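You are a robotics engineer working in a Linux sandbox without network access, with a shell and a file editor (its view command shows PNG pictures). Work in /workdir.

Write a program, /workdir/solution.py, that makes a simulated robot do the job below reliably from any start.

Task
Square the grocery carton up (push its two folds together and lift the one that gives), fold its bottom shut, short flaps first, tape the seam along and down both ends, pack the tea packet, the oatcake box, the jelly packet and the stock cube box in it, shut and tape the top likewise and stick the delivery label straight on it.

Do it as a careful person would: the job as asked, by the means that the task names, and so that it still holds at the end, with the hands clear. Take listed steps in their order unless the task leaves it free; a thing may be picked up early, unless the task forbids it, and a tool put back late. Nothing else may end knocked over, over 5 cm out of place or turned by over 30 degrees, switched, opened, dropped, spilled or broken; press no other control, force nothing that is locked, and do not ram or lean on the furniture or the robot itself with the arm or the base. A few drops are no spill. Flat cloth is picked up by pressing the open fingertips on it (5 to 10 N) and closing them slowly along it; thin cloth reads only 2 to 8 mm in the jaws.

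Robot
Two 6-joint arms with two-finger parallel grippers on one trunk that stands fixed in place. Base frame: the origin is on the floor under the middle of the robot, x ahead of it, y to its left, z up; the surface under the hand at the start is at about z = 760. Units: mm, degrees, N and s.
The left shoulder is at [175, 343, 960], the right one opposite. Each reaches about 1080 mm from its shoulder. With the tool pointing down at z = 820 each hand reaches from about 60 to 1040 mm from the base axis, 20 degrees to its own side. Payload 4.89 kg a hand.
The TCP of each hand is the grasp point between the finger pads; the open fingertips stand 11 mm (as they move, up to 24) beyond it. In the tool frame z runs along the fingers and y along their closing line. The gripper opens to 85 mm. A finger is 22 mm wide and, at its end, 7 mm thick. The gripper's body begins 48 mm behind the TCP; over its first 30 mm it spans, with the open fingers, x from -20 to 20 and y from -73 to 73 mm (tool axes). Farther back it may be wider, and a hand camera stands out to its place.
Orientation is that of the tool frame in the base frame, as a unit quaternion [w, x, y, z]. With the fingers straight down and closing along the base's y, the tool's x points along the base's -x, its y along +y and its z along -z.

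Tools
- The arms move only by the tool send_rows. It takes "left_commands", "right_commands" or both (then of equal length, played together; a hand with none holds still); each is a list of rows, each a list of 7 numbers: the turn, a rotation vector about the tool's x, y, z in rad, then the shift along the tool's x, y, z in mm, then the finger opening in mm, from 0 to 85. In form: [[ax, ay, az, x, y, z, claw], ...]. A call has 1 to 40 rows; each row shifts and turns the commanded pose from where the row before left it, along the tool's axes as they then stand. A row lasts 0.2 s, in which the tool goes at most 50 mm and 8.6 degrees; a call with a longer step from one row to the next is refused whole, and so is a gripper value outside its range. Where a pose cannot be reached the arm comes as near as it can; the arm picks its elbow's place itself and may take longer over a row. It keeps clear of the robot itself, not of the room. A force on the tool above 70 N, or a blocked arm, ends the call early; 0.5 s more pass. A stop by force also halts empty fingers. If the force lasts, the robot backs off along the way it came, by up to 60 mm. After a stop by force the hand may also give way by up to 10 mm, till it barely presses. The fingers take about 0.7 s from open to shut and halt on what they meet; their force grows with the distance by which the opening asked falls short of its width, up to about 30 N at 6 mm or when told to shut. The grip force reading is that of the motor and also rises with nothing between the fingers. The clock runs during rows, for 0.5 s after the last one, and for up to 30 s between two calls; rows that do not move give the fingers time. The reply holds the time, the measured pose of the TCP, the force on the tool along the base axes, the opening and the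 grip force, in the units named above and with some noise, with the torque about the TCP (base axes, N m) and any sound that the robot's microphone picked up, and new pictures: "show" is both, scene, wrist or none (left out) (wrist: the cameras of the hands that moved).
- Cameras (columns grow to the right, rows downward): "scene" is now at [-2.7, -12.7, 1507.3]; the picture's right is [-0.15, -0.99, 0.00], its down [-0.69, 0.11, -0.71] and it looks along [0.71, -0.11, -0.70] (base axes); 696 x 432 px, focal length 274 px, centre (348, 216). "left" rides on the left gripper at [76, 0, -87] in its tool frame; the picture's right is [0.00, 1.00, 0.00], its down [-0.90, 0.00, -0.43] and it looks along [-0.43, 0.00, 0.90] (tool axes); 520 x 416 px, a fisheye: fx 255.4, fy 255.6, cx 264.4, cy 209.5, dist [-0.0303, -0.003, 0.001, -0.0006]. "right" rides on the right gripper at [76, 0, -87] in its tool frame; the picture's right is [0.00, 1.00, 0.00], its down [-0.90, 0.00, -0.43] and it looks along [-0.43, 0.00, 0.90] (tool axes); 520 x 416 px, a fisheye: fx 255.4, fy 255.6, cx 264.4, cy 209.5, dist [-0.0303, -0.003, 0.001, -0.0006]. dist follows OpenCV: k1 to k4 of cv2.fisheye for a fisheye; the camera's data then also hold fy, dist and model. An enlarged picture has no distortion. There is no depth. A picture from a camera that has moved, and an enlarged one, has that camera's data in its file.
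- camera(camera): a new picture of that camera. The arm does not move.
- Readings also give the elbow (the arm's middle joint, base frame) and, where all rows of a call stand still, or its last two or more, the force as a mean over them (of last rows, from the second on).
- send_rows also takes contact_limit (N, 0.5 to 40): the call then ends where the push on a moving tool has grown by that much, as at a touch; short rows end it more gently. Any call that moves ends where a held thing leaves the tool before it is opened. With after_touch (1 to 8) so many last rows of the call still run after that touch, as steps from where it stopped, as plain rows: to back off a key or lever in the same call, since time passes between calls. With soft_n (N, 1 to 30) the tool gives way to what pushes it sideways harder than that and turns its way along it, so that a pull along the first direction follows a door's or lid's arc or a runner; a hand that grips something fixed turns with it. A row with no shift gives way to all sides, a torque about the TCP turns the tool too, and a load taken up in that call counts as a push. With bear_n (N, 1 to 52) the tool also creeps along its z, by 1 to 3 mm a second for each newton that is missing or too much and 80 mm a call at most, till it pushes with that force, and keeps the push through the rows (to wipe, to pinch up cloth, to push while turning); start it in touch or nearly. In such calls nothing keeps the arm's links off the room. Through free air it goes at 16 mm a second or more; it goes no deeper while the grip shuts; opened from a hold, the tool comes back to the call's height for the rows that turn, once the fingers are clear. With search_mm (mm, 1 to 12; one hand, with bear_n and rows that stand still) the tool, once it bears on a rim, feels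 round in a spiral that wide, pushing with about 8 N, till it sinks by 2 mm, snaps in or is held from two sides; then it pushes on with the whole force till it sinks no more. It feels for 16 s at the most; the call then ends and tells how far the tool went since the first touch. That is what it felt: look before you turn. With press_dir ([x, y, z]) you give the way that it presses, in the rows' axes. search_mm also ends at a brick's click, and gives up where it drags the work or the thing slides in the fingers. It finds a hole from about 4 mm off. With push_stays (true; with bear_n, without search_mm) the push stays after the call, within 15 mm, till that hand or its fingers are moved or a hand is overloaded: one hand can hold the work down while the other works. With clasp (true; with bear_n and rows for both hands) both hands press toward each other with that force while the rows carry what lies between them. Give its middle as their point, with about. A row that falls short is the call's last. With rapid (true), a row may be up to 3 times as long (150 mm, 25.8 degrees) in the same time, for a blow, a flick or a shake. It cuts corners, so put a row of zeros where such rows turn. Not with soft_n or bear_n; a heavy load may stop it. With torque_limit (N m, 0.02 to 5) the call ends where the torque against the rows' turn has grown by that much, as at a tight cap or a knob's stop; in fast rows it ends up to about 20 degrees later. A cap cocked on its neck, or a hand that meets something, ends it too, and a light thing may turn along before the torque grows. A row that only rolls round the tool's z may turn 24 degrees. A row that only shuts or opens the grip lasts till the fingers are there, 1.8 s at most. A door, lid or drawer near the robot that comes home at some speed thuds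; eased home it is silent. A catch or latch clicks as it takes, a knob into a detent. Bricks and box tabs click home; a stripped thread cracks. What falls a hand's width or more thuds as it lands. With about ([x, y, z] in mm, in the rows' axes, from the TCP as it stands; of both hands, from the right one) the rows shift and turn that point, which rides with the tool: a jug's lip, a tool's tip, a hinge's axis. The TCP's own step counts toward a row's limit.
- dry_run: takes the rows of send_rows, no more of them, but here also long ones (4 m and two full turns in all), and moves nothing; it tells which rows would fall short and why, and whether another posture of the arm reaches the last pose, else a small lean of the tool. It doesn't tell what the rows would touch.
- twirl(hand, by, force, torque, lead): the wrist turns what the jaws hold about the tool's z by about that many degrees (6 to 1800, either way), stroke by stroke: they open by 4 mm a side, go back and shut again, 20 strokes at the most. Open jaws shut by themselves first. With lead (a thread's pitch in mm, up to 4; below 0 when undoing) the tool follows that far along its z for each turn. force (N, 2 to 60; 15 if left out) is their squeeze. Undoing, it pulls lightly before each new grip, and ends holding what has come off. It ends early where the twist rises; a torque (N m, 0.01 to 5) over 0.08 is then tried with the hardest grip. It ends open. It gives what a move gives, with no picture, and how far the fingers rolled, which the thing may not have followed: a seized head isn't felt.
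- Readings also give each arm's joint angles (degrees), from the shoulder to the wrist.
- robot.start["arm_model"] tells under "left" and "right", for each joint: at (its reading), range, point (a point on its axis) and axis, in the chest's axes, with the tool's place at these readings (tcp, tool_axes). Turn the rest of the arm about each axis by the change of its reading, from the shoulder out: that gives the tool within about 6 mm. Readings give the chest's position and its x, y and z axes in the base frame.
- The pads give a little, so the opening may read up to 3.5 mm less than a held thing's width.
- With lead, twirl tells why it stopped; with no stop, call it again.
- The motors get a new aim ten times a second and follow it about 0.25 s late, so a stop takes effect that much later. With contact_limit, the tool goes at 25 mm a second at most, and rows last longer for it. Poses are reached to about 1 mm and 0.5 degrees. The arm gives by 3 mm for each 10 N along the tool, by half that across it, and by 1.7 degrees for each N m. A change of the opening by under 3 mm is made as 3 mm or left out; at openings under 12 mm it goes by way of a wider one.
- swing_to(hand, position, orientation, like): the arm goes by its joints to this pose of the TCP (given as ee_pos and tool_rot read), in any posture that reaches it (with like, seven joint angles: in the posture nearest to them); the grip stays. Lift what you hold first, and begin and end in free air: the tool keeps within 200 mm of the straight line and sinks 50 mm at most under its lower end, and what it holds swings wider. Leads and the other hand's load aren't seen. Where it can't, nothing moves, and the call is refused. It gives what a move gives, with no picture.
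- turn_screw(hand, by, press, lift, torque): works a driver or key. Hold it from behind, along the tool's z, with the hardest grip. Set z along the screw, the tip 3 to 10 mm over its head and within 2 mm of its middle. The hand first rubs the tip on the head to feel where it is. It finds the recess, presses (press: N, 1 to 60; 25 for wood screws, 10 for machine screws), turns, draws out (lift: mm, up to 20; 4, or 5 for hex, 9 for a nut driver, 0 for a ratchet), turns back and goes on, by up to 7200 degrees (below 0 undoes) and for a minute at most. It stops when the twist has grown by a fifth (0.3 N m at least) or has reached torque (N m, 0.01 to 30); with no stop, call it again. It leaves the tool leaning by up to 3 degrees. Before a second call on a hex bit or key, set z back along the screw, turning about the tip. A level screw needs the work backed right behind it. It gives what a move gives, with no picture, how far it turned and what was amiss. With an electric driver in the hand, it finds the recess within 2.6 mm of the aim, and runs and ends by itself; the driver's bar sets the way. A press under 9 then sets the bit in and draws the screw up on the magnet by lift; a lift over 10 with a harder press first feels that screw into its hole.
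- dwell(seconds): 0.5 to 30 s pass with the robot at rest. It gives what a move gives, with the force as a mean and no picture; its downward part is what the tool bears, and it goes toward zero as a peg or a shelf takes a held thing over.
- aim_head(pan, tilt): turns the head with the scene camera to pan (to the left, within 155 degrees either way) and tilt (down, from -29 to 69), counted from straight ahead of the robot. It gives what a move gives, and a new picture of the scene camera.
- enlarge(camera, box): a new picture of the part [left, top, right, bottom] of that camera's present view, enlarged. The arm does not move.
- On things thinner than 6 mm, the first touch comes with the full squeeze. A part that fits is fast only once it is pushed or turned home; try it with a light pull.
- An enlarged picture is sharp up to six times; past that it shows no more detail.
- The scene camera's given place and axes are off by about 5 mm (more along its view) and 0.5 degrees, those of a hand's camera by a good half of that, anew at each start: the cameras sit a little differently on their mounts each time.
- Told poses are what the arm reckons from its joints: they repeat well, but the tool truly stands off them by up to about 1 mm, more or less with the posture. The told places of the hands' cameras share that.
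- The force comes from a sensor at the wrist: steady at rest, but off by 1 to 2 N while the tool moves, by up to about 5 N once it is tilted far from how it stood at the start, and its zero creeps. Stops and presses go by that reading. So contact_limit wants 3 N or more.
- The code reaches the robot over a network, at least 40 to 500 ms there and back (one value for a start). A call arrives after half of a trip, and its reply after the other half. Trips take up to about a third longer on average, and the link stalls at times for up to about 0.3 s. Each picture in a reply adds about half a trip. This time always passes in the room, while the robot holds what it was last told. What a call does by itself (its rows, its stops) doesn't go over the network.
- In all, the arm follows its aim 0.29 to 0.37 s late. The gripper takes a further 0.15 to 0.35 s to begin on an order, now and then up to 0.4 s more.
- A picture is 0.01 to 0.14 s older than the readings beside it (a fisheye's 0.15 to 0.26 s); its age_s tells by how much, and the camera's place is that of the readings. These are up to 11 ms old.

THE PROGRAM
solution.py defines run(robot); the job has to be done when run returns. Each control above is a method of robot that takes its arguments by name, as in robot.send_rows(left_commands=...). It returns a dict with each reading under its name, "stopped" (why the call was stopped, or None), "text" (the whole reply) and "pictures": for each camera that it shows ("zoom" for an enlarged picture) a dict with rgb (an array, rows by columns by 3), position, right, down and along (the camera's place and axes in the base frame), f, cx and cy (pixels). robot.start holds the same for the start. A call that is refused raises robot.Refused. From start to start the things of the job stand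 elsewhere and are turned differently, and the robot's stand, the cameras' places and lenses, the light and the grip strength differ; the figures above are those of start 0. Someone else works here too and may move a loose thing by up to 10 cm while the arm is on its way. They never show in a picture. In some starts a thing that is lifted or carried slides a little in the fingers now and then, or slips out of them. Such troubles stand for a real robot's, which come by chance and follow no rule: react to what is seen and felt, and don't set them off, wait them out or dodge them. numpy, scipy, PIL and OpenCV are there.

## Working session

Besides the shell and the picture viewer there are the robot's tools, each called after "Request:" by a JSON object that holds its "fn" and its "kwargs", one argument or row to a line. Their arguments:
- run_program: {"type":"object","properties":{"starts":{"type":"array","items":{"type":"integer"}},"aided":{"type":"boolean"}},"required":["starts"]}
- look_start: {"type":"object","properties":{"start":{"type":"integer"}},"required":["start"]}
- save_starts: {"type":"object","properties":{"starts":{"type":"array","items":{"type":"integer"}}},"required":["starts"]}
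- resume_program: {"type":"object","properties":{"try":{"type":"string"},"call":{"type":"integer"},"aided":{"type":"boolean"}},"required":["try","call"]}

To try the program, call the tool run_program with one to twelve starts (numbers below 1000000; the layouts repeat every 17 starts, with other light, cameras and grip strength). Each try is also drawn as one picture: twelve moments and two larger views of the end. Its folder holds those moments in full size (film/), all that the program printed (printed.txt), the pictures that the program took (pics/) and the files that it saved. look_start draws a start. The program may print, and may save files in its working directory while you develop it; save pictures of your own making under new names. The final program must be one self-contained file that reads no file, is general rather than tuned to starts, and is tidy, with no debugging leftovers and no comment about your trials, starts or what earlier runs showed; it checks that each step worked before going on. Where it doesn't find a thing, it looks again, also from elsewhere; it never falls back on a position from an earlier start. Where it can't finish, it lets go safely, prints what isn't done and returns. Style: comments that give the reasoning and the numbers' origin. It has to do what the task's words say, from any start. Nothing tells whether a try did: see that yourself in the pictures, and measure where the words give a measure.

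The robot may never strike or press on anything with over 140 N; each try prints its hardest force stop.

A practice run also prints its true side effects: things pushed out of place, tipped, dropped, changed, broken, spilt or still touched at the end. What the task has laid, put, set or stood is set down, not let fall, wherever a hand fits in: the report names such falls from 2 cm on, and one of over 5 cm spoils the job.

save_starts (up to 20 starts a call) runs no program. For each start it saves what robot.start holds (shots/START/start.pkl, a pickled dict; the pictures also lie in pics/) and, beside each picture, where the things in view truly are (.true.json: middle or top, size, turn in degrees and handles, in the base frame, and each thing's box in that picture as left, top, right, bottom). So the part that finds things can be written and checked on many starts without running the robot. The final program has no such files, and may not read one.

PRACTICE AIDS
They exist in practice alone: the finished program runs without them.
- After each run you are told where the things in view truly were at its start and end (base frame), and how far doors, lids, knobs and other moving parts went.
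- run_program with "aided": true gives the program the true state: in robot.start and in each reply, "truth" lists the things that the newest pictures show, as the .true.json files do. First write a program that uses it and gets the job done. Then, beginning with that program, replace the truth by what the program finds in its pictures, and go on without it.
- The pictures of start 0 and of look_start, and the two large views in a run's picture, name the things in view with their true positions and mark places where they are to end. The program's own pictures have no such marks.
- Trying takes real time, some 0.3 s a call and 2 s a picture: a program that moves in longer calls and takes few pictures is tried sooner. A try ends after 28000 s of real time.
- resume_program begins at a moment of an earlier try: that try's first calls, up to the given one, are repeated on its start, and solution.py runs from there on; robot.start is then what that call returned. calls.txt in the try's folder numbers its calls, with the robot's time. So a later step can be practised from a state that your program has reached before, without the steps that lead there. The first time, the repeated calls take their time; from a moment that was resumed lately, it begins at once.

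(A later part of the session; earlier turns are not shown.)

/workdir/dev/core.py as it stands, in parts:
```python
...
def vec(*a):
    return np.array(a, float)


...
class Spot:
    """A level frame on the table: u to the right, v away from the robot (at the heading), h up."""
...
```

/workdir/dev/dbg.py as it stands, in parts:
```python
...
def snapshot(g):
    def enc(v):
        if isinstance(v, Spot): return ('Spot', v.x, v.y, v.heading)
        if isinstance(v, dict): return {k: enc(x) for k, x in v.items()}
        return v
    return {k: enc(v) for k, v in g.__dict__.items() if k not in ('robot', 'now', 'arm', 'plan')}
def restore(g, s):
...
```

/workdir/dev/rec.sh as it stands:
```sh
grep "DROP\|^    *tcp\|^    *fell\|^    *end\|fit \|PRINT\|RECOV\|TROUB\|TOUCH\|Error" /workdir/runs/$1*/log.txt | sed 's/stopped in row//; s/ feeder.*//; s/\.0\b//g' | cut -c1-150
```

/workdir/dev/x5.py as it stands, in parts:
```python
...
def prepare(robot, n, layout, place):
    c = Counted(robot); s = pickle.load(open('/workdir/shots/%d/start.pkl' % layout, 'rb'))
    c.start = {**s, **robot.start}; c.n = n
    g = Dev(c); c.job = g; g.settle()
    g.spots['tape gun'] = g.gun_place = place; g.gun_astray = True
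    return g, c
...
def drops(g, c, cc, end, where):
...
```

```bash
cd /workdir; bash dev/rec.sh 066; echo; cut -c1-220 runs/066*/log.txt | head -100; cat dev/zm.py
```

```text
    fit tape gun (660.7, -372.7, 5.3 deg) [0] q 0.80 1.00 0.0s
    fit tape gun (662.8, -372.7, 5.3 deg) [0] q 0.86 1.00 0.0s
    fit tape gun (659, -373, 5 deg) [0] q 0.74 1.00 0.0s
    fit tape gun (658.7, -367.8, 5.3 deg) [0] q 0.76 1.00 0.0s
    fit tape gun (661.8, -370.2, 5.3 deg) [0] q 0.78 1.00 0.0s
403 t1209 take_gun:1279 |r 704,-367,816 e0.1,0.2,19.8 F-1.2,0.7,1.9 w44  8 (right hand): TOUCH
TROUBLE the fingers met the tape gun
    fit gun_is_back (661.7, -369.6, 5.4 deg) [0] q 0.80 1.00 0.0s
    fit fallen gun (598.8, -374, 4.7 deg) [22, 0, 'hub up'] q 0.78 1.00 1.5s
    fit find (596.6, -376.2, 5.1 deg) [22, 0, 'hub up'] q 0.84 1.00 0.1s
418 t1255 touch:295<grip_fallen_gun:1321 |r 630,-373,782 e-0,-0.1,12.1 F-1.2,0.5,1.1 w42  28 (right hand): TOUCH
PRINT Trouble: the fallen gun slipped out of the fingers
    fit gun_is_back (671.9, -322.1, 7.2 deg) [0] q 0.09 0.43 0.0s
    fit fallen gun (627.5, -183.5, -22.7 deg) [22, 6, 'plate up'] q 0.86 1.00 1.5s
    fit find (627.5, -182.2, -23.5 deg) [22, 0, 'plate up'] q 0.85 1.00 0.1s
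438 t1320 touch:295<grip_fallen_gun:1321 |r 659,-196,890 e0.3,0.1,120.4 F-0.7,0.6,1.4 w42  6 (right hand): TOUCH
444 t1337 touch:295<grip_fallen_gun:1321 |r 645,-191,785 e-9.2,3,16.1 F-0.6,-0.2,2.1 w42  27 (right hand): TOUCH
451 t1363 touch:295<fetch_gun:1357 |r 625,-338,812 e-1.1,-1,48 F-2.2,1.2,0.7 w22  11 (right hand): TOUCH
    fit gun_is_back (681.7, -336.2, 2.7 deg) [0] q 0.80 0.97 0.0s
RECOVERED True
    end gun [769, -315, 789] yaw 3 tilt 0 handle [[676, -336, 789]]
==== DROP 30

387 t1168 see:774<calibrate:807 |r 667,-413,995 F-0.8,0.4,0.8 w85
388 t1169 see:774<calibrate:807 |r 667,-413,995 F-1.1,0.3,1.0 w85
389 t0 see:774<calibrate:807 camera bbf=90 btf=52 bw=91 ftf=45 in [697.0, -39.0, 768.0] y-60.0 rtf=88 rw=89
    fit tape gun (660.7, -372.7, 5.3 deg) [0.0] q 0.80 1.00 0.0s
   SEEN tape gun tape gun err 3.1,-1.4 0.3
390 t1174 calibrate:809<calibrate:1670 |r 781,-428,995 F-0.9,1.3,1.1 w85
391 t1175 calibrate:809<calibrate:1670 |r 781,-428,996 F-0.8,1.2,1.3 w85
392 t0 calibrate:809<calibrate:1670 camera btf=52 bw=91 ftf=45 in [697.0, -39.0, 768.0] y-60.0 rbf=90 rtf=88 rw=89
    fit tape gun (662.8, -372.7, 5.3 deg) [0.0] q 0.86 1.00 0.0s
393 t1181 calibrate:809<calibrate:1670 |r 542,-449,996 F-1.2,1.5,1.5 w85
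394 t1182 calibrate:809<calibrate:1670 |r 542,-449,996 F-1.2,1.5,1.4 w85
395 t0 calibrate:809<calibrate:1670 camera btf=52 bw=91 in [697.0, -39.0, 768.0] y-60.0 lw=89 rtf=88 rw=89
    fit tape gun (659.0, -373.0, 5.0 deg) [0.0] q 0.74 1.00 0.0s
396 t1190 calibrate:809<calibrate:1670 |r 660,-306,995 F-0.6,0.4,1.0 w85
397 t1191 calibrate:809<calibrate:1670 |r 660,-306,995 F-0.2,0.2,1.1 w85
398 t0 calibrate:809<calibrate:1670 camera bbf=90 btf=52 bw=91 ftf=45 in [697.0, -39.0, 768.0] y-60.0 ltf=88 rtf=88 rw=89
    fit tape gun (658.7, -367.8, 5.3 deg) [0.0] q 0.76 1.00 0.0s
   OFFSET [ 3.  -1.1 -4.2]
399 t1200 see:774<take_gun:1272 |r 661,-440,995 F-1.3,1.1,1.2 w85
400 t1201 see:774<take_gun:1272 |r 661,-439,995 F-1.3,1.2,1.1 w85
401 t0 see:774<take_gun:1272 camera bbf=90 btf=52 bw=91 in [697.0, -39.0, 768.0] y-60.0 lw=89 rtf=88 rw=89
    fit tape gun (661.8, -370.2, 5.3 deg) [0.0] q 0.78 1.00 0.0s
   SEEN tape gun tape gun err 0.7,-0.2 0.3
402 t1207 take_gun:1277 |r 704,-367,841 F-1.2,0.6,2.4 w44
403 t1209 take_gun:1279 |r 704,-367,816 e0.1,0.2,19.8 F-1.2,0.7,1.9 w44 stopped in row 8 (right hand): TOUCH
TROUBLE the fingers met the tape gun
404 t0  enlarge bbf=90 btf=52 bw=91 fbf=90 ftf=45 in [697.0, -39.0, 768.0] y-60.0 rtf=88 rw=89
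405 t1211 grip:290<withdraw:898 |l 558,400,1099 F0.7,-0.5,1.1 w85 |r 704,-366,816 F-3.0,3.2,2.9 w56
406 t1213 withdraw:903 |r 685,-368,868 F-1.2,0.8,0.9 w56
407 t1220 rest:728<withdraw:904 |r 560,-402,1100 e0.5,-2.5,-0.1 F-0.8,0.8,1.6 w85
408 t1225 gun_is_back:1298<recover:1709 |r 668,-412,995 F-0.7,0.8,1.2 w85
409 t1226 gun_is_back:1298<recover:1709 |r 667,-412,995 F-0.6,0.7,1.0 w85
410 t0 gun_is_back:1298<recover:1709 camera bbf=90 btf=52 bw=91 ftf=45 in [697.0, -39.0, 768.0] y-60.0 rtf=88 rw=89
    fit gun_is_back (661.7, -369.6, 5.4 deg) [0.0] q 0.80 1.00 0.0s
411 t1235 scan:789<grip_fallen_gun:1306 |r 719,-272,1185 F-1.3,0.0,0.7 w85
412 t1236 scan:789<grip_fallen_gun:1306 |r 719,-272,1185 F-1.2,0.1,0.7 w85
413 t0 scan:789<grip_fallen_gun:1306 camera btf=52 bw=91 ftf=45 in [697.0, -39.0, 768.0] y-60.0 ltf=88 rtf=88 rw=89
    fit fallen gun (598.8, -374.0, 4.7 deg) [22.0, 0.0, 'hub up'] q 0.78 1.00 1.5s
414 t1242 grip_fallen_gun:1309<fetch_gun:1335 |r 593,-308,1065 F-0.3,0.0,0.7 w85
415 t1243 grip_fallen_gun:1309<fetch_gun:1335 |r 593,-308,1065 F-0.2,0.1,0.7 w85
416 t0 grip_fallen_gun:1309<fetch_gun:1335 camera bbf=90 btf=52 bw=91 ftf=45 in [697.0, -39.0, 768.0] y-60.0 rtf=88 rw=89
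    fit find (596.6, -376.2, 5.1 deg) [22.0, 0.0, 'hub up'] q 0.84 1.00 0.1s
   SEEN fallen gun fallen gun err 1.0,-1.6 0.1
417 t1248 grip_fallen_gun:1319<fetch_gun:1335 |r 630,-373,910 F-0.8,0.5,0.9 w42
418 t1255 touch:295<grip_fallen_gun:1321 |r 630,-373,782 e-0.0,-0.1,12.1 F-1.2,0.5,1.1 w42 stopped in row 28 (right hand): TOUCH
419 t1256 grip_fallen_gun:1322<fetch_gun:1335 |r 630,-374,788 F-1.2,0.8,0.5 w42
420 t1258 grip:290<grip_fallen_gun:1323 |r 630,-374,788 F-0.1,0.5,1.2 w22
421 t1262 fetch_gun:1351<recover:1709 |r 704,-367,972 e-1.9,-0.8,0.4 F-1.2,0.5,-1.6 w22
422 t1267 fetch_gun:1354<recover:1709 |r 838,-326,1044 F-1.7,1.4,-0.9 w22
423 t1271 fetch_gun:1355<recover:1709 |r 711,-332,985 e84.5,5.1,150.9 F-1.3,0.9,3.0 w0 stopped in row 14 (right hand): the held thing left the tool
PRINT Trouble: the fallen gun slipped out of the fingers
424 t1273 grip:290<withdraw:898 |l 558,400,1099 F0.6,-0.5,0.7 w85 |r 711,-332,985 F-1.5,0.8,2.9 w30
425 t1275 withdraw:903<recover:1709 |r 657,-334,995 F-1.7,1.2,2.1 w30
426 t1279 rest:728<withdraw:904 |r 560,-400,1100 F-0.7,0.8,0.3 w85
427 t1283 gun_is_back:1298<recover:1709 |r 668,-411,995 F-0.5,0.4,1.1 w85
428 t1284 gun_is_back:1298<recover:1709 |r 668,-411,995 F-0.6,0.3,0.9 w85
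429 t0 gun_is_back:1298<recover:1709 camera bbf=90 btf=52 bw=91 ftf=45 in [697.0, -39.0, 768.0] y-61.0 rtf=88 rw=89
    MOVED red tape gun 748.0,-345.0,789.0,5.0,0.0 -> 763.0,-259.0,787.0,-24.0,175.0
    fit gun_is_back (671.9, -322.1, 7.2 deg) [0.0] q 0.09 0.43 0.0s
430 t1294 scan:789<grip_fallen_gun:1306 |r 720,-272,1184 F-0.6,0.1,1.2 w85
431 t1295 scan:789<grip_fallen_gun:1306 |r 720,-272,1184 F-0.7,0.1,0.8 w85
432 t0 scan:789<grip_fallen_gun:1306 camera btf=52 bw=91 ftf=45 in [697.0, -39.0, 768.0] y-61.0 ltf=88 rtf=88 rw=89
    fit fallen gun (627.5, -183.5, -22.7 deg) [22.0, 6.0, 'plate up'] q 0.86 1.00 1.5s
433 t1306 grip_fallen_gun:1309<fetch_gun:1335 |r 602,-245,1066 F-0.5,0.8,0.7 w85
434 t1307 grip_fallen_gun:1309<fetch_gun:1335 |r 602,-245,1066 F-0.4,0.6,0.4 w85
435 t0 grip_fallen_gun:1309<fetch_gun:1335 camera bbf=90 btf=52 bw=91 ftf=45 in [697.0, -39.0, 768.0] y-61.0 ltf=88 rtf=88 rw=89
    fit find (627.5, -182.2, -23.5 deg) [22.0, 0.0, 'plate up'] q 0.85 1.00 0.1s
   SEEN fallen gun fallen gun err 2.3,-3.3 0.5
436 t1317 grip_fallen_gun:1319<fetch_gun:1335 |r 659,-196,910 F-1.5,0.3,0.1 w42
437 t1318 grip_fallen_gun:1319<fetch_gun:1335 |r 659,-196,910 F-1.7,0.5,0.4 w42
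438 t1320 touch:295<grip_fallen_gun:1321 |r 659,-196,890 e0.3,0.1,120.4 F-0.7,0.6,1.4 w42 stopped in row 6 (right hand): TOUCH
439 t1321 grip_fallen_gun:1322<fetch_gun:1335 |r 659,-196,897 F-0.7,0.4,0.3 w42
440 t1323 grip:290<grip_fallen_gun:1323 |r 659,-196,897 F-0.8,0.4,0.5 w0
441 t1326 grip:290<grip_fallen_gun:1326 |r 659,-196,897 F-0.8,0.3,0.3 w42
442 t1326 grip_fallen_gun:1327<fetch_gun:1335 |r 659,-196,910 F-0.6,0.1,0.2 w42
443 t1331 grip_fallen_gun:1319<fetch_gun:1335 |r 587,-165,889 F-2.5,0.4,0.9 w42
444 t1337 touch:295<grip_fallen_gun:1321 |r 645,-191,785 e-9.2,3.0,16.1 F-0.6,-0.2,2.1 w42 stopped in row 27 (right hand): TOUCH
445 t1338 grip_fallen_gun:1322<fetch_gun:1335 |r 641,-189,789 F-1.3,0.3,0.4 w42
446 t1340 grip:290<grip_fallen_gun:1323 |r 641,-189,790 F-1.0,0.6,0.4 w22
447 t1344 fetch_gun:1351<recover:1709 |r 711,-218,973 e-0.4,1.7,-0.4 F-1.7,-0.5,-2.0 w22
448 t1353 fetch_gun:1354<recover:1709 |r 838,-326,1045 F-2.3,1.1,-1.4 w22
449 t1354 fetch_gun:1354<recover:1709 |r 838,-326,1045 F-1.9,1.4,-1.4 w22
450 t1360 fetch_gun:1355<recover:1709 |r 626,-338,836 F0.0,0.1,0.9 w22
451 t1363 touch:295<fetch_gun:1357 |r 625,-338,812 e-1.1,-1.0,48.0 F-2.2,1.2,0.7 w22 stopped in row 11 (right hand): TOUCH
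452 t1365 grip:290<fetch_gun:1364 |r 627,-338,812 F-1.5,1.1,1.9 w56
453 t1368 fetch_gun:1365<recover:1709 |r 572,-341,896 e2.7,0.0,1.0 F-1.0,0.8,1.2 w56
454 t1374 gun_is_back:1298<recover:1709 |r 669,-412,994 F-1.5,0.7,1.6 w85
455 t1375 gun_is_back:1298<recover:1709 |r 669,-412,994 F-1.5,0.8,1.2 w85
456 t0 gun_is_back:1298<recover:1709 camera bbf=90 btf=52 bw=91 ftf=45 in [702.0, -36.0, 768.0] y-58.0 rtf=88 rw=89
    MOVED grocery carton 772.0,4.0,812.0,-61.0,90.0 -> 775.0,10.0,812.0,-58.0,90.0
    MOVED jelly packet 729.0,-95.0,781.0,-61.0,0.0 -> 736.0,-91.0,781.0,-58.0,0.0
    MOVED stock cube box 730.0,-95.0,808.0,-60.0,0.0 -> 737.0,-90.0,808.0,-58.0,0.0
    MOVED red tape gun 762.0,-260.0,787.0,-24.0,176.0 -> 769.0,-315.0,789.0,3.0,0.0
    fit gun_is_back (681.7, -336.2, 2.7 deg) [0.0] q 0.80 0.97 0.0s
RECOVERED True
457 t1378 grip:290<withdraw:898 |l 558,400,1099 F0.8,-0.3,1.2 w85 |r 669,-412,994 F-1.6,0.6,1.4 w85
458 t1380 withdraw:903<recover:1712 |r 669,-417,1049 F-0.1,1.3,0.5 w85
459 t1384 rest:728<withdraw:904 |r 560,-401,1101 F-0.6,0.7,1.4 w85
460 t0 gun_state:1700<recover:1712 enlarge btf=52 bw=91 in [702.0, -36.0, 768.0] y-58.0 lw=89 rtf=88 rw=89
    end gun [769.0, -315.0, 789.0] yaw 3.0 tilt 0 handle [[676.0, -336.0, 789.0]] feeder [745.0, -477.0, 797.0]
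import sys,glob
from PIL import Image
fs=sorted(glob.glob('/workdir/runs/%s*/pics/*zoom.png'%sys.argv[1]))
if len(sys.argv)>2: fs=eval('fs[%s]'%sys.argv[2])
c=6; ims=[Image.open(f).resize((300,252)) for f in fs]
m=Image.new('RGB',(300*c,252*-(-len(ims)//c)))
for i,im in enumerate(ims): m.paste(im,((i%c)*300,(i//c)*252))
m.save('/tmp/m.png'); print(len(fs))
```

```bash
cd /workdir/dev; cat eyes.py; cat sizes.py
```

```text
# ---------------------------------------------------------------- looking

BASE = Spot(0, 0, 0)
CAMERA_AT = vec(76, 0, -87)  # in the tool frame, as the task gives it
# At this height of the TCP the hands pass over the carton however it stands (272 mm with all flaps out).
CRUISE = 320.0

# Each state of the carton: what it looks like, and from where (u, v, h) it just fills the camera's view.
# The squared tube is seen from its left, since from above its skew hardly shows.
CARTON = {"flat": (lying_carton([2]), (85, 0, 440)),
          "skewed": (lying_carton(range(14, 67)), (40, 0, 490)),
          "square": (lying_carton(range(68, 93)), (-180, 0, 500)),
          "on its side": (carton_on_side(), (0, -42, 500)),
          **{end + " " + state: (model(end), (0, 0, RIM[end] + 305))
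             for end in RIM for state, model in (("open", open_carton), ("ajar", ajar_carton), ("shut", shut_carton))}}
# The other things: what each looks like, and the hand that works with it.
THINGS = {**{name: (packet(name, TRAY_FLOOR), "left") for name in GOODS},
          "tape gun": (tape_gun(), "right"), "fallen gun": (fallen_gun(), "right"), "label": (label(FEEDER, overhang=28), "right")}


def home(hand):
    """Where a hand waits: outside its shoulder and out of the other camera's view of the carton."""
    return BASE.tip((SIDE[hand] * 400, 560, CRUISE + 10), -UP, (0, -1, 0), 85)


def aloft(pose):
    """A pose raised to the cruising height, where the arms reach only about 760 mm ahead."""
    x, y, z = pose[0]
    return (vec(min(x, 760), y, max(z, TABLE + CRUISE)), *pose[1:])


class Eyes(Rig):
    """Finds the things with the hands' cameras and keeps where each was last seen."""

    def __init__(self, robot):
        super().__init__(robot)
        self.offset = {h: np.zeros(3) for h in HANDS}  # how far each camera sits off its told place, in the tool frame
        self.spots = {}
        self.carton, self.state, self.skew = None, "flat", 2.0
        self.plan = None  # the newest look

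    def fly(self, hand, pose):
        """Up, across and down to a pose."""
        ends, over = (self.pose(hand), pose), []
        if np.linalg.norm((ends[0][0] - ends[1][0])[:2]) > 40:
            over = [aloft(end) for end in ends if end[0][2] < TABLE + CRUISE - 15]
        self.travel(**{hand: over + [pose]})

    def rest(self, *hands):
        """Park the hands high and to their sides, out of each other's way."""
        ways = {h: [aloft(self.pose(h)), home(h)] for h in hands if np.linalg.norm(self.pose(h)[0] - home(h)[0]) > 10}
        if ways:
            self.travel(**ways)

    def photo(self, hand):
        # A picture may be 0.26 s old and the arm 0.37 s late: let it stand first.
        self.move(**{hand: [self.here(hand)]})
        return Photo(self.robot.camera(camera=hand)["pictures"][hand], self.pose(hand)[1] @ self.offset[hand])

    def look(self, hand, eye, side):
        """Look down from `eye`, or from as near to it as the arm reaches, with the camera on the hand's side at that bearing."""
        self.rest(*[h for h in HANDS if h != hand and h not in self.carries])
        inward = unit(self.arm[hand].point[1] - eye)
        shortcuts = [(nearer, swing) for nearer in range(0, 300, 15) for swing in range(-60, 61, 15)]
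        for nearer, swing in sorted(shortcuts, key=lambda s: s[0] + abs(s[1])):
            # The camera sees from 21 degrees outside the tool's axis to the fingertips, 32 inside: a lean of 6 evens that out.
            out = vec(cos(side + swing), sin(side + swing), 0)
            R = frame(out * sin(6) - UP * cos(6), out)
            pose = eye + inward * nearer - R @ CAMERA_AT, R, 85
            if self.arm[hand].reaches(pose):
                self.fly(hand, pose)
                self.plan = Plan(self.photo(hand))
                return self.plan
        raise Trouble("the %s camera cannot get to where it has to look" % hand)

    def find(self, name, hand, looks, state, guess, side):
        """Look until a thing shows clearly, in one of its states, from right where that state is best seen.

        It may have been moved by 100 mm since the last look; if it doesn't show within that, look from all round, and
        allow any turn. Seen from within 30 mm of the right place, an error of 5 mm in height shifts it by half a millimetre.
        """
        for u, v in ((0, 0), (0, -120), (0, 120), (-160, 0), (160, 0)):
            spot = guess.moved(u, v)
            for _ in range(3):
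                eye = spot.at(*looks[state][1])
                plan = self.look(hand, eye, side)
                fits = {key: plan.fit(parts, spot, 110, 90 if u or v else 24) for key, (parts, _) in looks.items()}
                best = max(fits, key=lambda key: fits[key].edges * fits[key].clear)
                if not fits[best].clear:
                    break
                state, spot = best, fits[best].spot
                if np.linalg.norm(spot.at(*looks[state][1]) - eye) < 30:
                    return state, fits[best]
        raise Trouble("the %s is nowhere to be seen" % name)

    def see(self, name):
        """Find one of the other things anew, from 330 mm above the table, where a pixel is about a millimetre."""
        parts, hand = THINGS[name]
        self.spots[name] = self.find(name, hand, {name: (parts, (0, 0, 330))}, name, self.spots[name], 90)[1].spot
        return self.spots[name]

    def see_carton(self, *states):
        """Find the carton, and tell which of these states it is in."""
        expected = self.state if self.state in states else states[0]
        self.state, seen = self.find("carton", "left", {s: CARTON[s] for s in states}, expected, self.carton, self.carton.heading)
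        self.carton, self.skew = seen.spot, seen.shapes[0]
        return self.state

    def scan(self, hand, names, swing=45):
        """Look over the part of the table that a hand reaches, 600 mm at a time, till all these things are found."""
        missing = set(names)
        for ahead, aside in ((780, 300), (780, 550), (780, 50), (650, 300), (900, 300)):
            middle = BASE.moved(SIDE[hand] * aside, ahead)
            plan = self.look(hand, middle.at(0, 0, 520), -SIDE[hand] * 25)
            for name in sorted(missing):
                seen = plan.fit(THINGS[name][0], middle, 300, swing)
                if seen.clear:
                    self.spots[name] = seen.spot
                    missing.remove(name)
            if not missing:
                return
        raise Trouble("nowhere to be seen: " + ", ".join(missing))

    def calibrate(self, name):
        """Find the few millimetres by which a camera sits off its told place, from three looks at one thing.

        An error across the view changes sign when the hand is rolled by half a turn; one along it shows as parallax.
        """
        parts, hand = THINGS[name]
        height = TABLE + parts[0][0][:, 2].mean()
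        for _ in range(3):
            spot, rows, places = self.see(name), [], []
            for v, side in ((120, 90), (-120, 90), (0, -90)):
                plan = self.look(hand, spot.at(0, v, 330), side)
                seen = plan.fit(parts, spot, 25, 6)
                places += [seen.spot.x, seen.spot.y]
                slant = (places[-2:] - plan.eye[:2]) / (plan.eye[2] - height)
                rows.append(np.hstack([np.eye(2), -np.column_stack([np.eye(2), slant]) @ self.pose(hand)[1]]))
            (_, _, *offset), misfit, *_ = np.linalg.lstsq(np.vstack(rows), places, rcond=None)
            # The task says about 3 mm on each axis. At over 18 in all, or if the looks don't agree, the thing itself has moved.
            if seen.clear and misfit < 3 ** 2 and np.linalg.norm(offset) < 18:
                self.offset[hand] += offset
                return
        raise Trouble("the looks at the %s don't agree" % name)


# ---------------------------------------------------------------- the things' measured sizes

# The carton: inside length and width, height of a wall, depth of a flap, thickness of the board.
# Its frame has u along its length and its origin in the middle of the side that lies on the table.
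LENGTH, WIDTH, WALL, FLAP, BOARD = 240.0, 170.0, 101.0, 86.0, 3.5
END, FLANK = LENGTH / 2 + BOARD, WIDTH / 2 + BOARD  # the outer faces of the short and the long walls
# The heights of the walls' middle and upper rim while the bottom (it stands on its open top flaps) or the top faces up.
MIDDLE = {"bottom": WALL / 2 + FLAP - 0.5, "top": WALL / 2 + BOARD / 2}
RIM = {end: middle + WALL / 2 for end, middle in MIDDLE.items()}
# The goods, in the order of the task: length, width, height. They lie in a row along the middle of a tray.
GOODS = {"tea packet": (110, 52, 40), "oatcake box": (115, 50, 40), "jelly packet": (85, 54, 28), "stock cube box": (75, 48, 26)}
TRAY_FLOOR, TRAY_WIDTH = 4.0, 170.0
# The label's width and length, and the height at which its feeder offers it.
LABEL, FEEDER = (76.0, 114.0), 75.0
# The tape's width, the radius of the gun's roller, and the height of the roller's middle while the gun lies on its side.
TAPE, ROLLER, GUN_HEIGHT = 48.0, 12.5, 29.0
# Places on the gun, from the middle of its roller: towards the nose, towards the roll, and up as it lies on its side.
HUB, HUB_RADIUS, ROLL_RADIUS = vec(-106, 61, 26), 37.0, 54.0
HANDLE, HANDLE_WIDTH, HANDLE_END = vec(-230, 34, 16), 21.0, -294.0
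```

```bash
cd /workdir/dev; sed -i "s/if k not in ('robot', 'now', 'arm', 'plan')}/if k not in ('robot', 'now', 'arm', 'plan', 'move')}/" dbg.py
cat > x7.py <<'E'
def run(robot):
    g, c = prepare(robot, 460, 14, Spot(668, -345, 3))
    g.offset['right'] = vec(3, -1.1, -4.2); g.gun_astray = False; g.spots['tape gun'] = Spot(681, -336, 3)
    drops(g, c, Spot(702, -36, 32), 'top', (30, 60, 100, 160, 240, 0.15, 0.6, 0.95))
E
./mk.sh core.py sizes.py sight.py eyes.py job.py dbg.py x5.py x7.py
python3 zm.py 066
```

```text
2
```

Request:
{"fn": "resume_program", "kwargs": {
  "try": "066_start20414",
  "call": 460,
  "aided": true
}}

```text
start 20414: the program ran to its end; ended at 2975 s after 557 calls; force stops 0; side effects: none; picture: runs/067_start20414/film.png
truly, at the start (base frame, mm): grocery carton middle [742.0, 72.0, 762.0], turned -91.0 degrees; tea packet middle [637.0, 320.0, 784.0], turned -89.0 degrees; grocery carton inside top [698.0, 72.0, 848.0], turned -91.0 degrees; oatcake box middle [716.0, 319.0, 784.0], turned -93.0 degrees; jelly packet middle [795.0, 318.0, 778.0], turned -90.0 degrees; stock cube box middle [874.0, 317.0, 777.0], turned -94.0 degrees; delivery label middle [719.0, -476.0, 835.0], turned -91.0 degrees; grocery carton back bottom flap middle [646.0, -97.0, 772.0], turned to 0.0 degrees (shut 90.0, open 0.0); grocery tray middle [755.0, 318.0, 766.0], turned -91.0 degrees; grocery carton back wall middle [740.0, -98.0, 772.0], turned to 178.0 degrees (shut 90.0, open 0.0); grocery carton left bottom flap middle [653.0, 108.0, 769.0], turned to 0.0 degrees (shut 90.0, open 0.0); grocery carton front bottom flap middle [648.0, 73.0, 762.0], turned to 0.0 degrees (shut 90.0, open 0.0); grocery carton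 left wall middle [743.0, 107.0, 769.0], turned to 2.0 degrees (shut 90.0, open 0.0); red tape gun middle [758.0, -327.0, 789.0], turned -1.0 degrees; grocery carton back top flap middle [834.0, -99.0, 772.0], turned to 0.0 degrees (shut 90.0, open 0.0)
truly, at the end (base frame, mm): grocery carton middle [769.0, 38.0, 812.0], turned -58.0 degrees; oatcake box middle [672.0, 24.0, 827.0], turned 124.0 degrees; stock cube box middle [733.0, -67.0, 808.0], turned -57.0 degrees; delivery label middle [718.0, -478.0, 835.0], turned -91.0 degrees; label feeder middle [744.0, -479.0, 797.0], turned -91.0 degrees; red tape gun middle [817.0, -371.0, 809.0], turned 96.0 degrees; grocery tray middle [755.0, 318.0, 766.0], turned -91.0 degrees; grocery carton left wall middle [631.0, 93.0, 812.0], turned to 88.9 degrees (shut 90.0, open 0.0); grocery carton left top flap middle [655.0, 57.0, 861.0], turned to 87.9 degrees (shut 90.0, open 0.0); grocery carton back top flap middle [652.0, -39.0, 890.0], turned to 52.1 degrees (shut 90.0, open 0.0); grocery carton right top flap middle [737.0, -77.0, 860.0], turned to 88.3 degrees (shut 90.0, open 0.0)
truly, parts that move: grocery carton back bottom flap turns from 90 (shut) to 0 (open) degrees: 0 at the start, 0 to 0 on the way, 0 at the end; grocery carton back wall turns from 90 (shut) to 0 (open) degrees: 178 at the start, 91.1 to 178 on the way, 91.1 at the end; grocery carton left bottom flap turns from 90 (shut) to 0 (open) degrees: 0 at the start, 0 to 89.7 on the way, 89.7 at the end; grocery carton front bottom flap turns from 90 (shut) to 0 (open) degrees: 0 at the start, 0 to 90 on the way, 90 at the end; grocery carton left wall turns from 90 (shut) to 0 (open) degrees: 2 at the start, 2 to 88.9 on the way, 88.9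 at the end; grocery carton back top flap turns from 90 (shut) to 0 (open) degrees: 0 at the start, 0 to 54.2 on the way, 52.1 at the end; grocery carton right top flap turns from 90 (shut) to 0 (open) degrees: 88.3 at the start, 88.3 to 88.4 on the way, 88.3 at the end; grocery carton right wall turns from 90 (shut) to 0 (open) degrees: 88.8 at the start, 88.8 to 88.9 on the way, 88.9 at the end
```

```bash
cd /workdir; bash dev/rec.sh 067 | grep -v "fit tape gun\|fit find\|touch:295<put_back"; python3 dev/zm.py 067
```

```text
==== DROP 30
    fell gun [766, -301, 789] yaw -2 tilt 0 handle [[672, -314, 789]]
    fit gun_is_back (676.8, -315.4, -1.9 deg) [0] q 0.77 0.98 0.0s
RECOVERED True
    end gun [766, -301, 789] yaw -2 tilt 0 handle [[672, -314, 789]]
==== DROP 60
    fell gun [727, -312, 789] yaw 20 tilt 0 handle [[645, -360, 789]]
    fit gun_is_back (650, -357.7, 19.8 deg) [0] q 0.83 1.00 0.0s
RECOVERED True
    end gun [727, -312, 789] yaw 20 tilt 0 handle [[645, -360, 789]]
==== DROP 100
    fell gun [718, -366, 789] yaw 25 tilt 0 handle [[640, -421, 789]]
    fit gun_is_back (627, -386.3, 7.9 deg) [0] q 0.20 1.00 0.0s
    fit fallen gun (584.8, -444.3, 23.8 deg) [22, 0, 'hub up'] q 0.75 0.74 1.2s
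536 t1562 touch:295<grip_fallen_gun:1321 |r 615,-432,782 e-1.2,-0.5,12 F-0.7,-0.1,2.1 w42  28 (right hand): TOUCH
PRINT Trouble: the fallen gun slipped out of the fingers
    fit gun_is_back (670.5, -363.3, -10.8 deg) [0] q 0.78 0.99 0.0s
    fit fallen gun (608.6, -349.8, -11 deg) [22, 0, 'hub up'] q 0.77 1.00 1.4s
555 t1627 touch:295<grip_fallen_gun:1321 |r 640,-357,782 e0.4,0.5,11.9 F-0.3,0.8,2 w42  28 (right hand): TOUCH
PRINT Trouble: the fallen gun slipped out of the fingers
    fit gun_is_back (692.2, -360.1, 18.8 deg) [0] q 0.10 0.40 0.0s
    fit fallen gun (642.5, -185.6, -26.3 deg) [22, 6, 'plate up'] q 0.85 1.00 1.4s
575 t1693 touch:295<grip_fallen_gun:1321 |r 676,-196,893 e0.6,-0.1,122.6 F-1.3,0.2,1.6 w42  6 (right hand): TOUCH
581 t1707 touch:295<grip_fallen_gun:1321 |r 636,-174,836 e-35.3,19.1,67.3 F-1.2,-0.8,1.3 w42  15 (right hand): TOUCH
587 t1722 touch:295<grip_fallen_gun:1321 |r 665,-196,788 e-7,-0.4,19.2 F-1.2,0,2.8 w42  26 (right hand): TOUCH
594 t1749 touch:295<fetch_gun:1357 |r 625,-336,811 e-1.7,0.7,47.2 F-1.5,1,-0.3 w22  11 (right hand): TOUCH
    fit gun_is_back (675.4, -334.1, 2.8 deg) [0] q 0.79 0.99 0.0s
RECOVERED True
    end gun [763, -313, 789] yaw 3 tilt 0 handle [[670, -334, 789]]
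==== DROP 160
    fell gun [735, -376, 789] yaw 7 tilt 0 handle [[644, -406, 789]]
    fit gun_is_back (644.7, -386.7, -1.3 deg) [0] q 0.38 1.00 0.0s
    fit fallen gun (585.9, -410, 6.5 deg) [22, 0, 'hub up'] q 0.73 0.90 1.5s
630 t1841 touch:295<grip_fallen_gun:1321 |r 620,-409,782 e0.7,0.2,11.9 F-0.9,-0.9,2.5 w42  28 (right hand): TOUCH
PRINT Trouble: the fallen gun slipped out of the fingers
    fit gun_is_back (626.8, -352, -9.2 deg) [0] q 0.22 0.48 0.0s
    fit fallen gun (543.3, -337.3, -9.7 deg) [22, 0, 'hub up'] q 0.80 1.00 1.4s
649 t1906 touch:295<grip_fallen_gun:1321 |r 574,-344,782 e-1.1,-0.4,12 F-1.1,0.1,2.1 w42  28 (right hand): TOUCH
PRINT Trouble: the fallen gun slipped out of the fingers
    fit gun_is_back (643.7, -311.2, 13.9 deg) [0] q 0.12 0.00 0.0s
    fit fallen gun (639, -119.3, -49.8 deg) [40, -30, 'on edge'] q 0.83 1.00 1.5s
672 t1972 touch:295<grip_fallen_gun:1321 |r 660,-148,894 e0.3,-0.8,123.9 F-1,0,0.7 w60  5 (right hand): TOUCH
678 t1994 touch:295<fetch_gun:1357 |r 626,-337,820 e-0.7,0.2,55.9 F-1.2,0.6,-2.4 w34  7 (right hand): TOUCH
    fit gun_is_back (645.8, -326, 4.5 deg) [0] q 0.15 0.40 0.0s
    fit fallen gun (582.1, -340.3, 23.9 deg) [22, 6, 'plate up'] q 0.80 1.00 1.5s
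693 t2045 touch:295<grip_fallen_gun:1321 |r 610,-323,782 e-1.2,-0.5,12.1 F-0.3,1.2,2.4 w42  28 (right hand): TOUCH
700 t2071 touch:295<fetch_gun:1357 |r 626,-338,817 e-0.9,-0.8,53.3 F-0.2,1.6,-0.1 w22  9 (right hand): TOUCH
    fit gun_is_back (666.9, -336.5, 2.7 deg) [0] q 0.80 1.00 0.0s
RECOVERED True
    end gun [754, -315, 789] yaw 3 tilt 0 handle [[662, -337, 789]]
==== DROP 240
    fell gun [716, -370, 789] yaw 23 tilt 0 handle [[636, -422, 789]]
    fit gun_is_back (626.4, -377.8, 1.6 deg) [0] q 0.11 1.00 0.0s
    fit fallen gun (578.7, -443.2, 21.8 deg) [22, 3, 'hub up'] q 0.74 0.80 1.6s
735 t2163 touch:295<grip_fallen_gun:1321 |r 612,-432,782 e0.1,-0.7,12.1 F-0.5,1.3,1.1 w42  28 (right hand): TOUCH
PRINT Trouble: the fallen gun slipped out of the fingers
    fit gun_is_back (663.1, -304.5, -16 deg) [0] q 0.42 0.98 0.0s
RECOVERED True
    end gun [753, -307, 789] yaw -25 tilt 0 handle [[661, -283, 789]]
==== DROP 0.15
    fell gun [777, -366, 789] yaw -12 tilt 0 handle [[682, -364, 789]]
    fit gun_is_back (687.4, -364.7, -11.8 deg) [0] q 0.78 0.96 0.0s
    fit fallen gun (625.1, -350.3, -12.1 deg) [22, 0, 'hub up'] q 0.77 1.00 1.7s
780 t2286 touch:295<grip_fallen_gun:1321 |r 657,-358,782 e-0.2,0.5,12 F-1,0,1.9 w42  28 (right hand): TOUCH
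PRINT Trouble: the fallen gun slipped out of the fingers
    fit gun_is_back (679.6, -325.3, 19 deg) [0] q 0.10 0.41 0.0s
    fit fallen gun (624.5, -162.8, -22 deg) [22, 6, 'plate up'] q 0.86 1.00 1.6s
800 t2354 touch:295<grip_fallen_gun:1321 |r 656,-174,848 e0.7,-0.5,77.7 F-1.8,0.1,-0.1 w42  14 (right hand): TOUCH
806 t2372 touch:295<grip_fallen_gun:1321 |r 642,-168,785 e-9.4,3.3,16.2 F-0.9,-0.3,1.5 w42  26 (right hand): TOUCH
813 t2398 touch:295<fetch_gun:1357 |r 625,-338,812 e-1.4,-0.4,47.8 F0,1.3,0.4 w22  11 (right hand): TOUCH
    fit gun_is_back (680.7, -335.1, 2.5 deg) [0] q 0.79 0.98 0.0s
RECOVERED True
    end gun [768, -314, 789] yaw 3 tilt 0 handle [[676, -335, 789]]
==== DROP 0.6
    fell gun [900, -432, 787] yaw 138 tilt 176 handle [[958, -507, 781]]
    fit gun_is_back (645.8, -333.4, -14.8 deg) [0] q 0.10 0.08 0.0s
    fit fallen gun (979.2, -540.1, 136.5 deg) [22, 15, 'plate up'] q 0.51 0.89 1.3s
850 t2499 touch:295<grip_fallen_gun:1321 |r 951,-539,790 e-9.2,-1.1,21 F-0.5,0.7,1.5 w42  26 (right hand): TOUCH
856 t2523 touch:295<fetch_gun:1357 |r 626,-337,806 e0,0.1,42.1 F-0.5,0.5,-1.2 w22  12 (right hand): TOUCH
    fit gun_is_back (661.3, -335.8, 2.7 deg) [0] q 0.80 1.00 0.0s
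RECOVERED True
    end gun [749, -314, 789] yaw 3 tilt 0 handle [[656, -336, 789]]
==== DROP 0.95
    fell gun [824, -242, 849] yaw 123 tilt 90 handle [[849, -281, 932]]
    fit gun_is_back (645.8, -337.3, -12.1 deg) [0] q 0.14 0.72 0.0s
    fit fallen gun (831, -518.8, 95.1 deg) [34, 9, 'on edge'] q 0.84 1.00 1.7s
895 t2635 touch:295<grip_fallen_gun:1321 |r 830,-487,855 e-0,0,84.7 F-0.8,1,1.4 w54  13 (right hand): TOUCH
901 t2650 touch:295<grip_fallen_gun:1321 |r 837,-540,849 e6.7,-47.3,80.6 F1.4,1.6,2.3 w54  12 (right hand): TOUCH
907 t2665 touch:295<grip_fallen_gun:1321 |r 788,-488,866 e-37.8,-0.4,96.6 F-1.6,0.6,2.2 w54  9 (right hand): TOUCH
PRINT Trouble: the tape gun's handle is not between the fingers
    fit gun_is_back (675.4, -337.2, -11.2 deg) [0] q 0.11 0.50 0.0s
    fit fallen gun (831.5, -518.9, 95.3 deg) [34, 9, 'on edge'] q 0.84 1.00 1.5s
927 t2728 touch:295<grip_fallen_gun:1321 |r 830,-488,855 e0.4,-0.1,84.9 F-0.4,0.4,1.1 w54  14 (right hand): TOUCH
933 t2743 touch:295<grip_fallen_gun:1321 |r 837,-540,849 e6.5,-47,80.5 F0,1.3,2.5 w54  12 (right hand): TOUCH
939 t2758 touch:295<grip_fallen_gun:1321 |r 788,-487,866 e-38.8,0.4,96.8 F-1.9,0.5,2.6 w54  9 (right hand): TOUCH
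PRINT Trouble: the tape gun's handle is not between the fingers
    fit gun_is_back (676.4, -338.7, -10.6 deg) [0] q 0.12 0.50 0.0s
    fit fallen gun (832.1, -519, 95.6 deg) [34, 9, 'on edge'] q 0.84 1.00 1.7s
959 t2820 touch:295<grip_fallen_gun:1321 |r 829,-486,855 e-0.1,0.4,85.1 F-2,1.4,1.3 w54  13 (right hand): TOUCH
965 t2835 touch:295<grip_fallen_gun:1321 |r 836,-542,853 e6.5,-50.5,84.5 F-0.1,2,2.3 w54  11 (right hand): TOUCH
971 t2851 touch:295<grip_fallen_gun:1321 |r 787,-487,866 e-38.4,-0.3,96.5 F-2.2,0.8,2.4 w54  9 (right hand): TOUCH
PRINT Trouble: the tape gun's handle is not between the fingers
    fit gun_is_back (675.8, -342.9, -8.6 deg) [0] q 0.13 0.50 0.0s
    fit fallen gun (832, -519.9, 95.5 deg) [34, 9, 'on edge'] q 0.84 1.00 1.7s
991 t2913 touch:295<grip_fallen_gun:1321 |r 830,-487,855 e0.6,-0,84.6 F-1.7,0.6,0.9 w54  13 (right hand): TOUCH
997 t2929 touch:295<grip_fallen_gun:1321 |r 837,-540,849 e6.6,-48.6,80.5 F0.2,1.6,3.1 w54  11 (right hand): TOUCH
1003 t2944 touch:295<grip_fallen_gun:1321 |r 787,-487,866 e-38.9,-0.3,96.7 F-0.8,0.9,2.1 w54  9 (right hand): TOUCH
PRINT Trouble: the tape gun's handle is not between the fingers
    fit gun_is_back (681.7, -336.2, -12 deg) [0] q 0.11 0.49 0.0s
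RECOVERED False
    end gun [817, -371, 809] yaw 96 tilt 90 handle [[827, -464, 792]]
17
```

View /tmp/m.png

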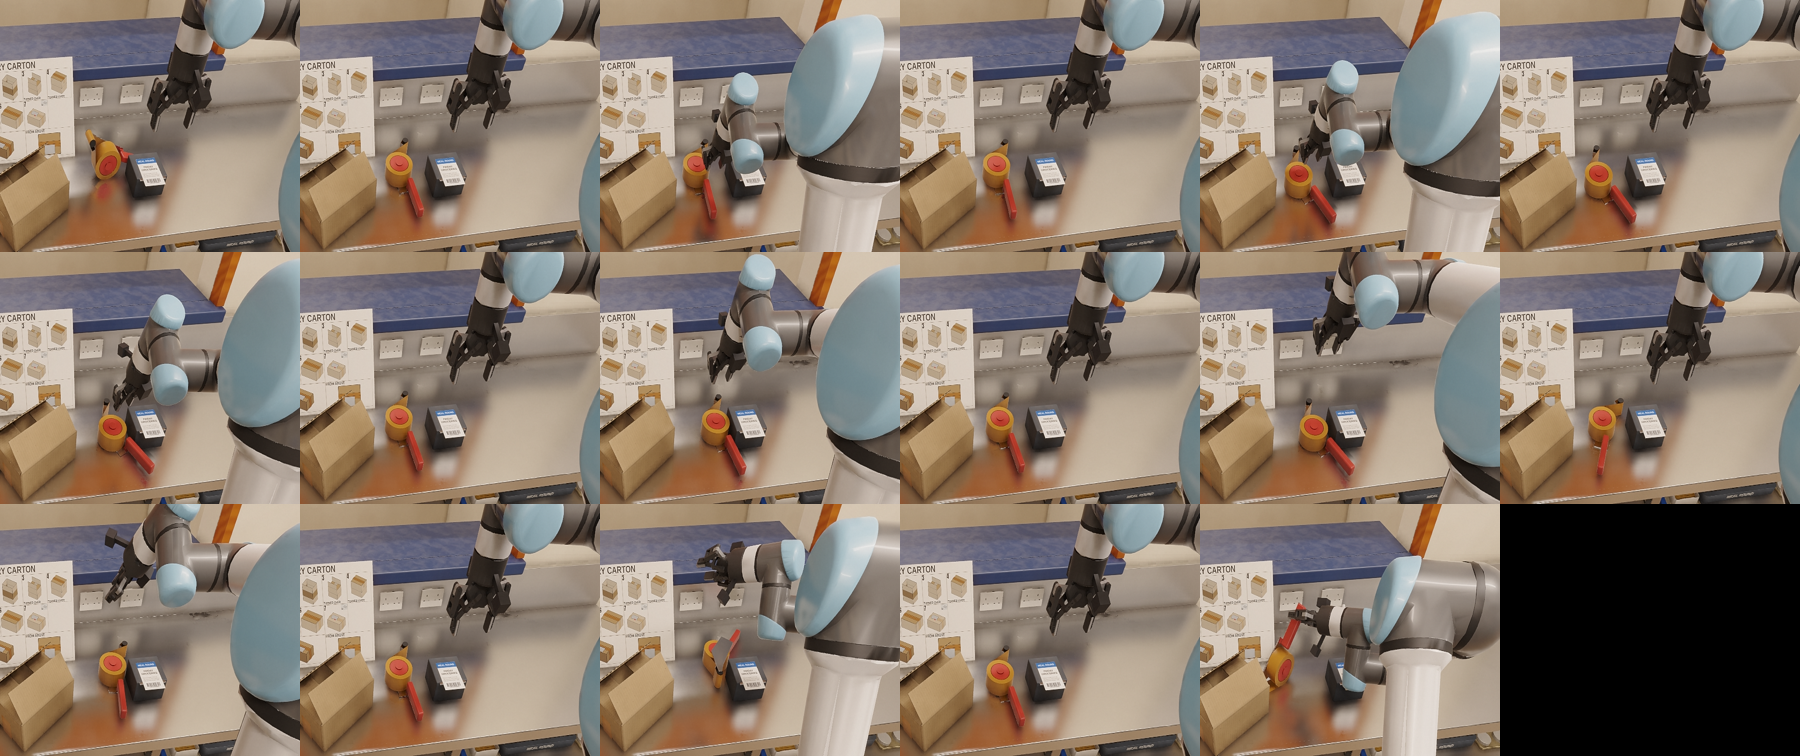

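```bash
cd /workdir; grep -B4 "slipped out" runs/067*/log.txt | cut -c1-200; echo; for r in 060 061 063; do echo == $r; bash dev/rec.sh $r | grep "fit find\|slipped\|RECOV\|DROP"; done; grep "fit find" runs/067*/log.txt
```

```text
538 t1565 grip:290<grip_fallen_gun:1323 |r 615,-432,788 F-0.2,-0.4,1.0 w22
539 t1568 fetch_gun:1351<recover:1709 |r 684,-400,972 F-1.5,0.4,-1.8 w22
540 t1574 fetch_gun:1354<recover:1709 |r 838,-327,1045 F-2.5,1.6,-1.2 w22
541 t1580 fetch_gun:1355<recover:1709 |r 644,-337,891 e17.3,0.3,57.1 F-1.4,0.7,2.1 w0 stopped in row 24 (right hand): the held thing left the tool
PRINT Trouble: the fallen gun slipped out of the fingers
--
557 t1631 grip:290<grip_fallen_gun:1323 |r 640,-357,788 F-1.5,0.6,0.7 w22
558 t1634 fetch_gun:1351<recover:1709 |r 714,-371,971 F-1.3,-0.2,-1.1 w22
559 t1640 fetch_gun:1354<recover:1709 |r 838,-327,1045 F-1.4,0.8,-0.8 w22
560 t1644 fetch_gun:1355<recover:1709 |r 697,-334,972 e70.3,2.7,137.4 F-1.6,0.7,3.0 w0 stopped in row 16 (right hand): the held thing left the tool
PRINT Trouble: the fallen gun slipped out of the fingers
--
632 t1845 grip:290<grip_fallen_gun:1323 |r 619,-408,788 F0.6,0.8,0.5 w22
633 t1848 fetch_gun:1351<recover:1709 |r 694,-399,972 F-1.2,0.2,-1.7 w22
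634 t1854 fetch_gun:1354<recover:1709 |r 838,-327,1044 F-1.9,1.2,-1.5 w22
635 t1860 fetch_gun:1355<recover:1709 |r 644,-336,892 e17.6,0.7,57.5 F-1.6,0.7,3.0 w0 stopped in row 24 (right hand): the held thing left the tool
PRINT Trouble: the fallen gun slipped out of the fingers
--
651 t1909 grip:290<grip_fallen_gun:1323 |r 574,-344,788 F-1.8,1.1,1.0 w22
652 t1913 fetch_gun:1351<recover:1709 |r 649,-356,972 F-0.7,1.6,-2.0 w22
653 t1919 fetch_gun:1354<recover:1709 |r 837,-326,1045 F-1.7,1.3,-1.3 w22
654 t1922 fetch_gun:1355<recover:1709 |r 720,-333,992 e93.1,4.3,157.4 F-1.1,1.6,3.0 w0 stopped in row 13 (right hand): the held thing left the tool
PRINT Trouble: the fallen gun slipped out of the fingers
--
737 t2166 grip:290<grip_fallen_gun:1323 |r 612,-432,788 F0.1,1.3,0.1 w22
738 t2170 fetch_gun:1351<recover:1709 |r 683,-403,972 F-0.7,1.0,-2.3 w22
739 t2176 fetch_gun:1354<recover:1709 |r 837,-326,1043 e-0.1,0.2,-2.0 F-1.9,2.0,-1.9 w22
740 t2181 fetch_gun:1355<recover:1709 |r 642,-336,890 e15.9,1.3,55.6 F-0.4,1.6,1.3 w0 stopped in row 24 (right hand): the held thing left the tool
PRINT Trouble: the fallen gun slipped out of the fingers
--
782 t2289 grip:290<grip_fallen_gun:1323 |r 657,-358,788 F0.4,-0.2,0.7 w22
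783 t2293 fetch_gun:1351<recover:1709 |r 731,-374,973 F-0.6,0.5,-2.0 w22
784 t2299 fetch_gun:1354<recover:1709 |r 838,-326,1044 F-1.1,1.2,-1.5 w22
785 t2302 fetch_gun:1355<recover:1709 |r 709,-333,983 e82.3,4.5,148.8 F-1.7,1.4,2.2 w0 stopped in row 14 (right hand): the held thing left the tool
PRINT Trouble: the fallen gun slipped out of the fingers

== 060
    fit find (619.1, -438.9, 20.8 deg) [22, 3, 'hub up'] q 0.87 1.00 0.2s
RECOVERED True
== 061
    fit find (590.3, -517.5, 57.3 deg) [34, 6, 'on edge'] q 0.77 0.98 0.2s
    fit find (618.4, -378.9, 39 deg) [22, 3, 'plate up'] q 0.86 1.00 0.2s
RECOVERED True
== 063
==== DROP 0.4
    fit find (501.9, -350.6, 13.5 deg) [22, 3, 'plate up'] q 0.86 1.00 0.2s
RECOVERED True
==== DROP 1
    fit find (991.5, -434.8, 137.7 deg) [34, -3, 'on edge'] q 0.81 1.00 0.2s
    fit find (589.9, -357.6, 25.2 deg) [22, 3, 'plate up'] q 0.88 1.00 0.2s
RECOVERED True
==== DROP 2
    fit find (759.5, -475.4, 83.9 deg) [40, -30, 'on edge'] q 0.77 1.00 0.2s
    fit find (586.6, -351.9, 24.4 deg) [22, 3, 'plate up'] q 0.87 1.00 0.2s
RECOVERED True
==== DROP 0
    fit find (638.7, -407.2, 20.3 deg) [34, -24, 'on edge'] q 0.71 1.00 0.2s
RECOVERED True
    fit find (585.7, -446.1, 24.7 deg) [22.0, 0.0, 'hub up'] q 0.88 1.00 0.1s
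    fit find (603.3, -350.7, -10.7 deg) [22.0, 3.0, 'hub up'] q 0.79 0.98 0.1s
    fit find (645.2, -180.4, -27.3 deg) [22.0, 0.0, 'plate up'] q 0.87 1.00 0.1s
    fit find (585.1, -413.1, 7.2 deg) [22.0, 0.0, 'hub up'] q 0.86 1.00 0.1s
    fit find (542.0, -337.7, -9.7 deg) [22.0, 0.0, 'hub up'] q 0.85 1.00 0.1s
    fit find (671.5, -165.0, -48.8 deg) [40.0, -30.0, 'on edge'] q 0.73 1.00 0.1s
    fit find (657.4, -144.7, -49.1 deg) [40.0, -30.0, 'on edge'] q 0.68 1.00 0.1s
    fit find (579.9, -336.3, 23.2 deg) [22.0, 0.0, 'plate up'] q 0.84 1.00 0.1s
    fit find (580.5, -444.6, 22.2 deg) [22.0, 0.0, 'hub up'] q 0.87 1.00 0.1s
    fit find (621.1, -350.7, -12.1 deg) [22.0, 3.0, 'hub up'] q 0.78 0.99 0.1s
    fit find (624.5, -159.7, -23.0 deg) [22.0, 0.0, 'plate up'] q 0.85 1.00 0.2s
    fit find (987.1, -562.9, 133.7 deg) [22.0, 0.0, 'plate up'] q 0.84 1.00 0.1s
    fit find (831.9, -506.1, 96.8 deg) [34.0, -15.0, 'on edge'] q 0.77 1.00 0.1s
    fit find (832.4, -506.6, 97.0 deg) [34.0, -15.0, 'on edge'] q 0.75 1.00 0.1s
    fit find (831.2, -505.8, 96.8 deg) [34.0, -15.0, 'on edge'] q 0.76 1.00 0.1s
    fit find (832.0, -508.4, 96.8 deg) [34.0, -12.0, 'on edge'] q 0.77 1.00 0.1s
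```

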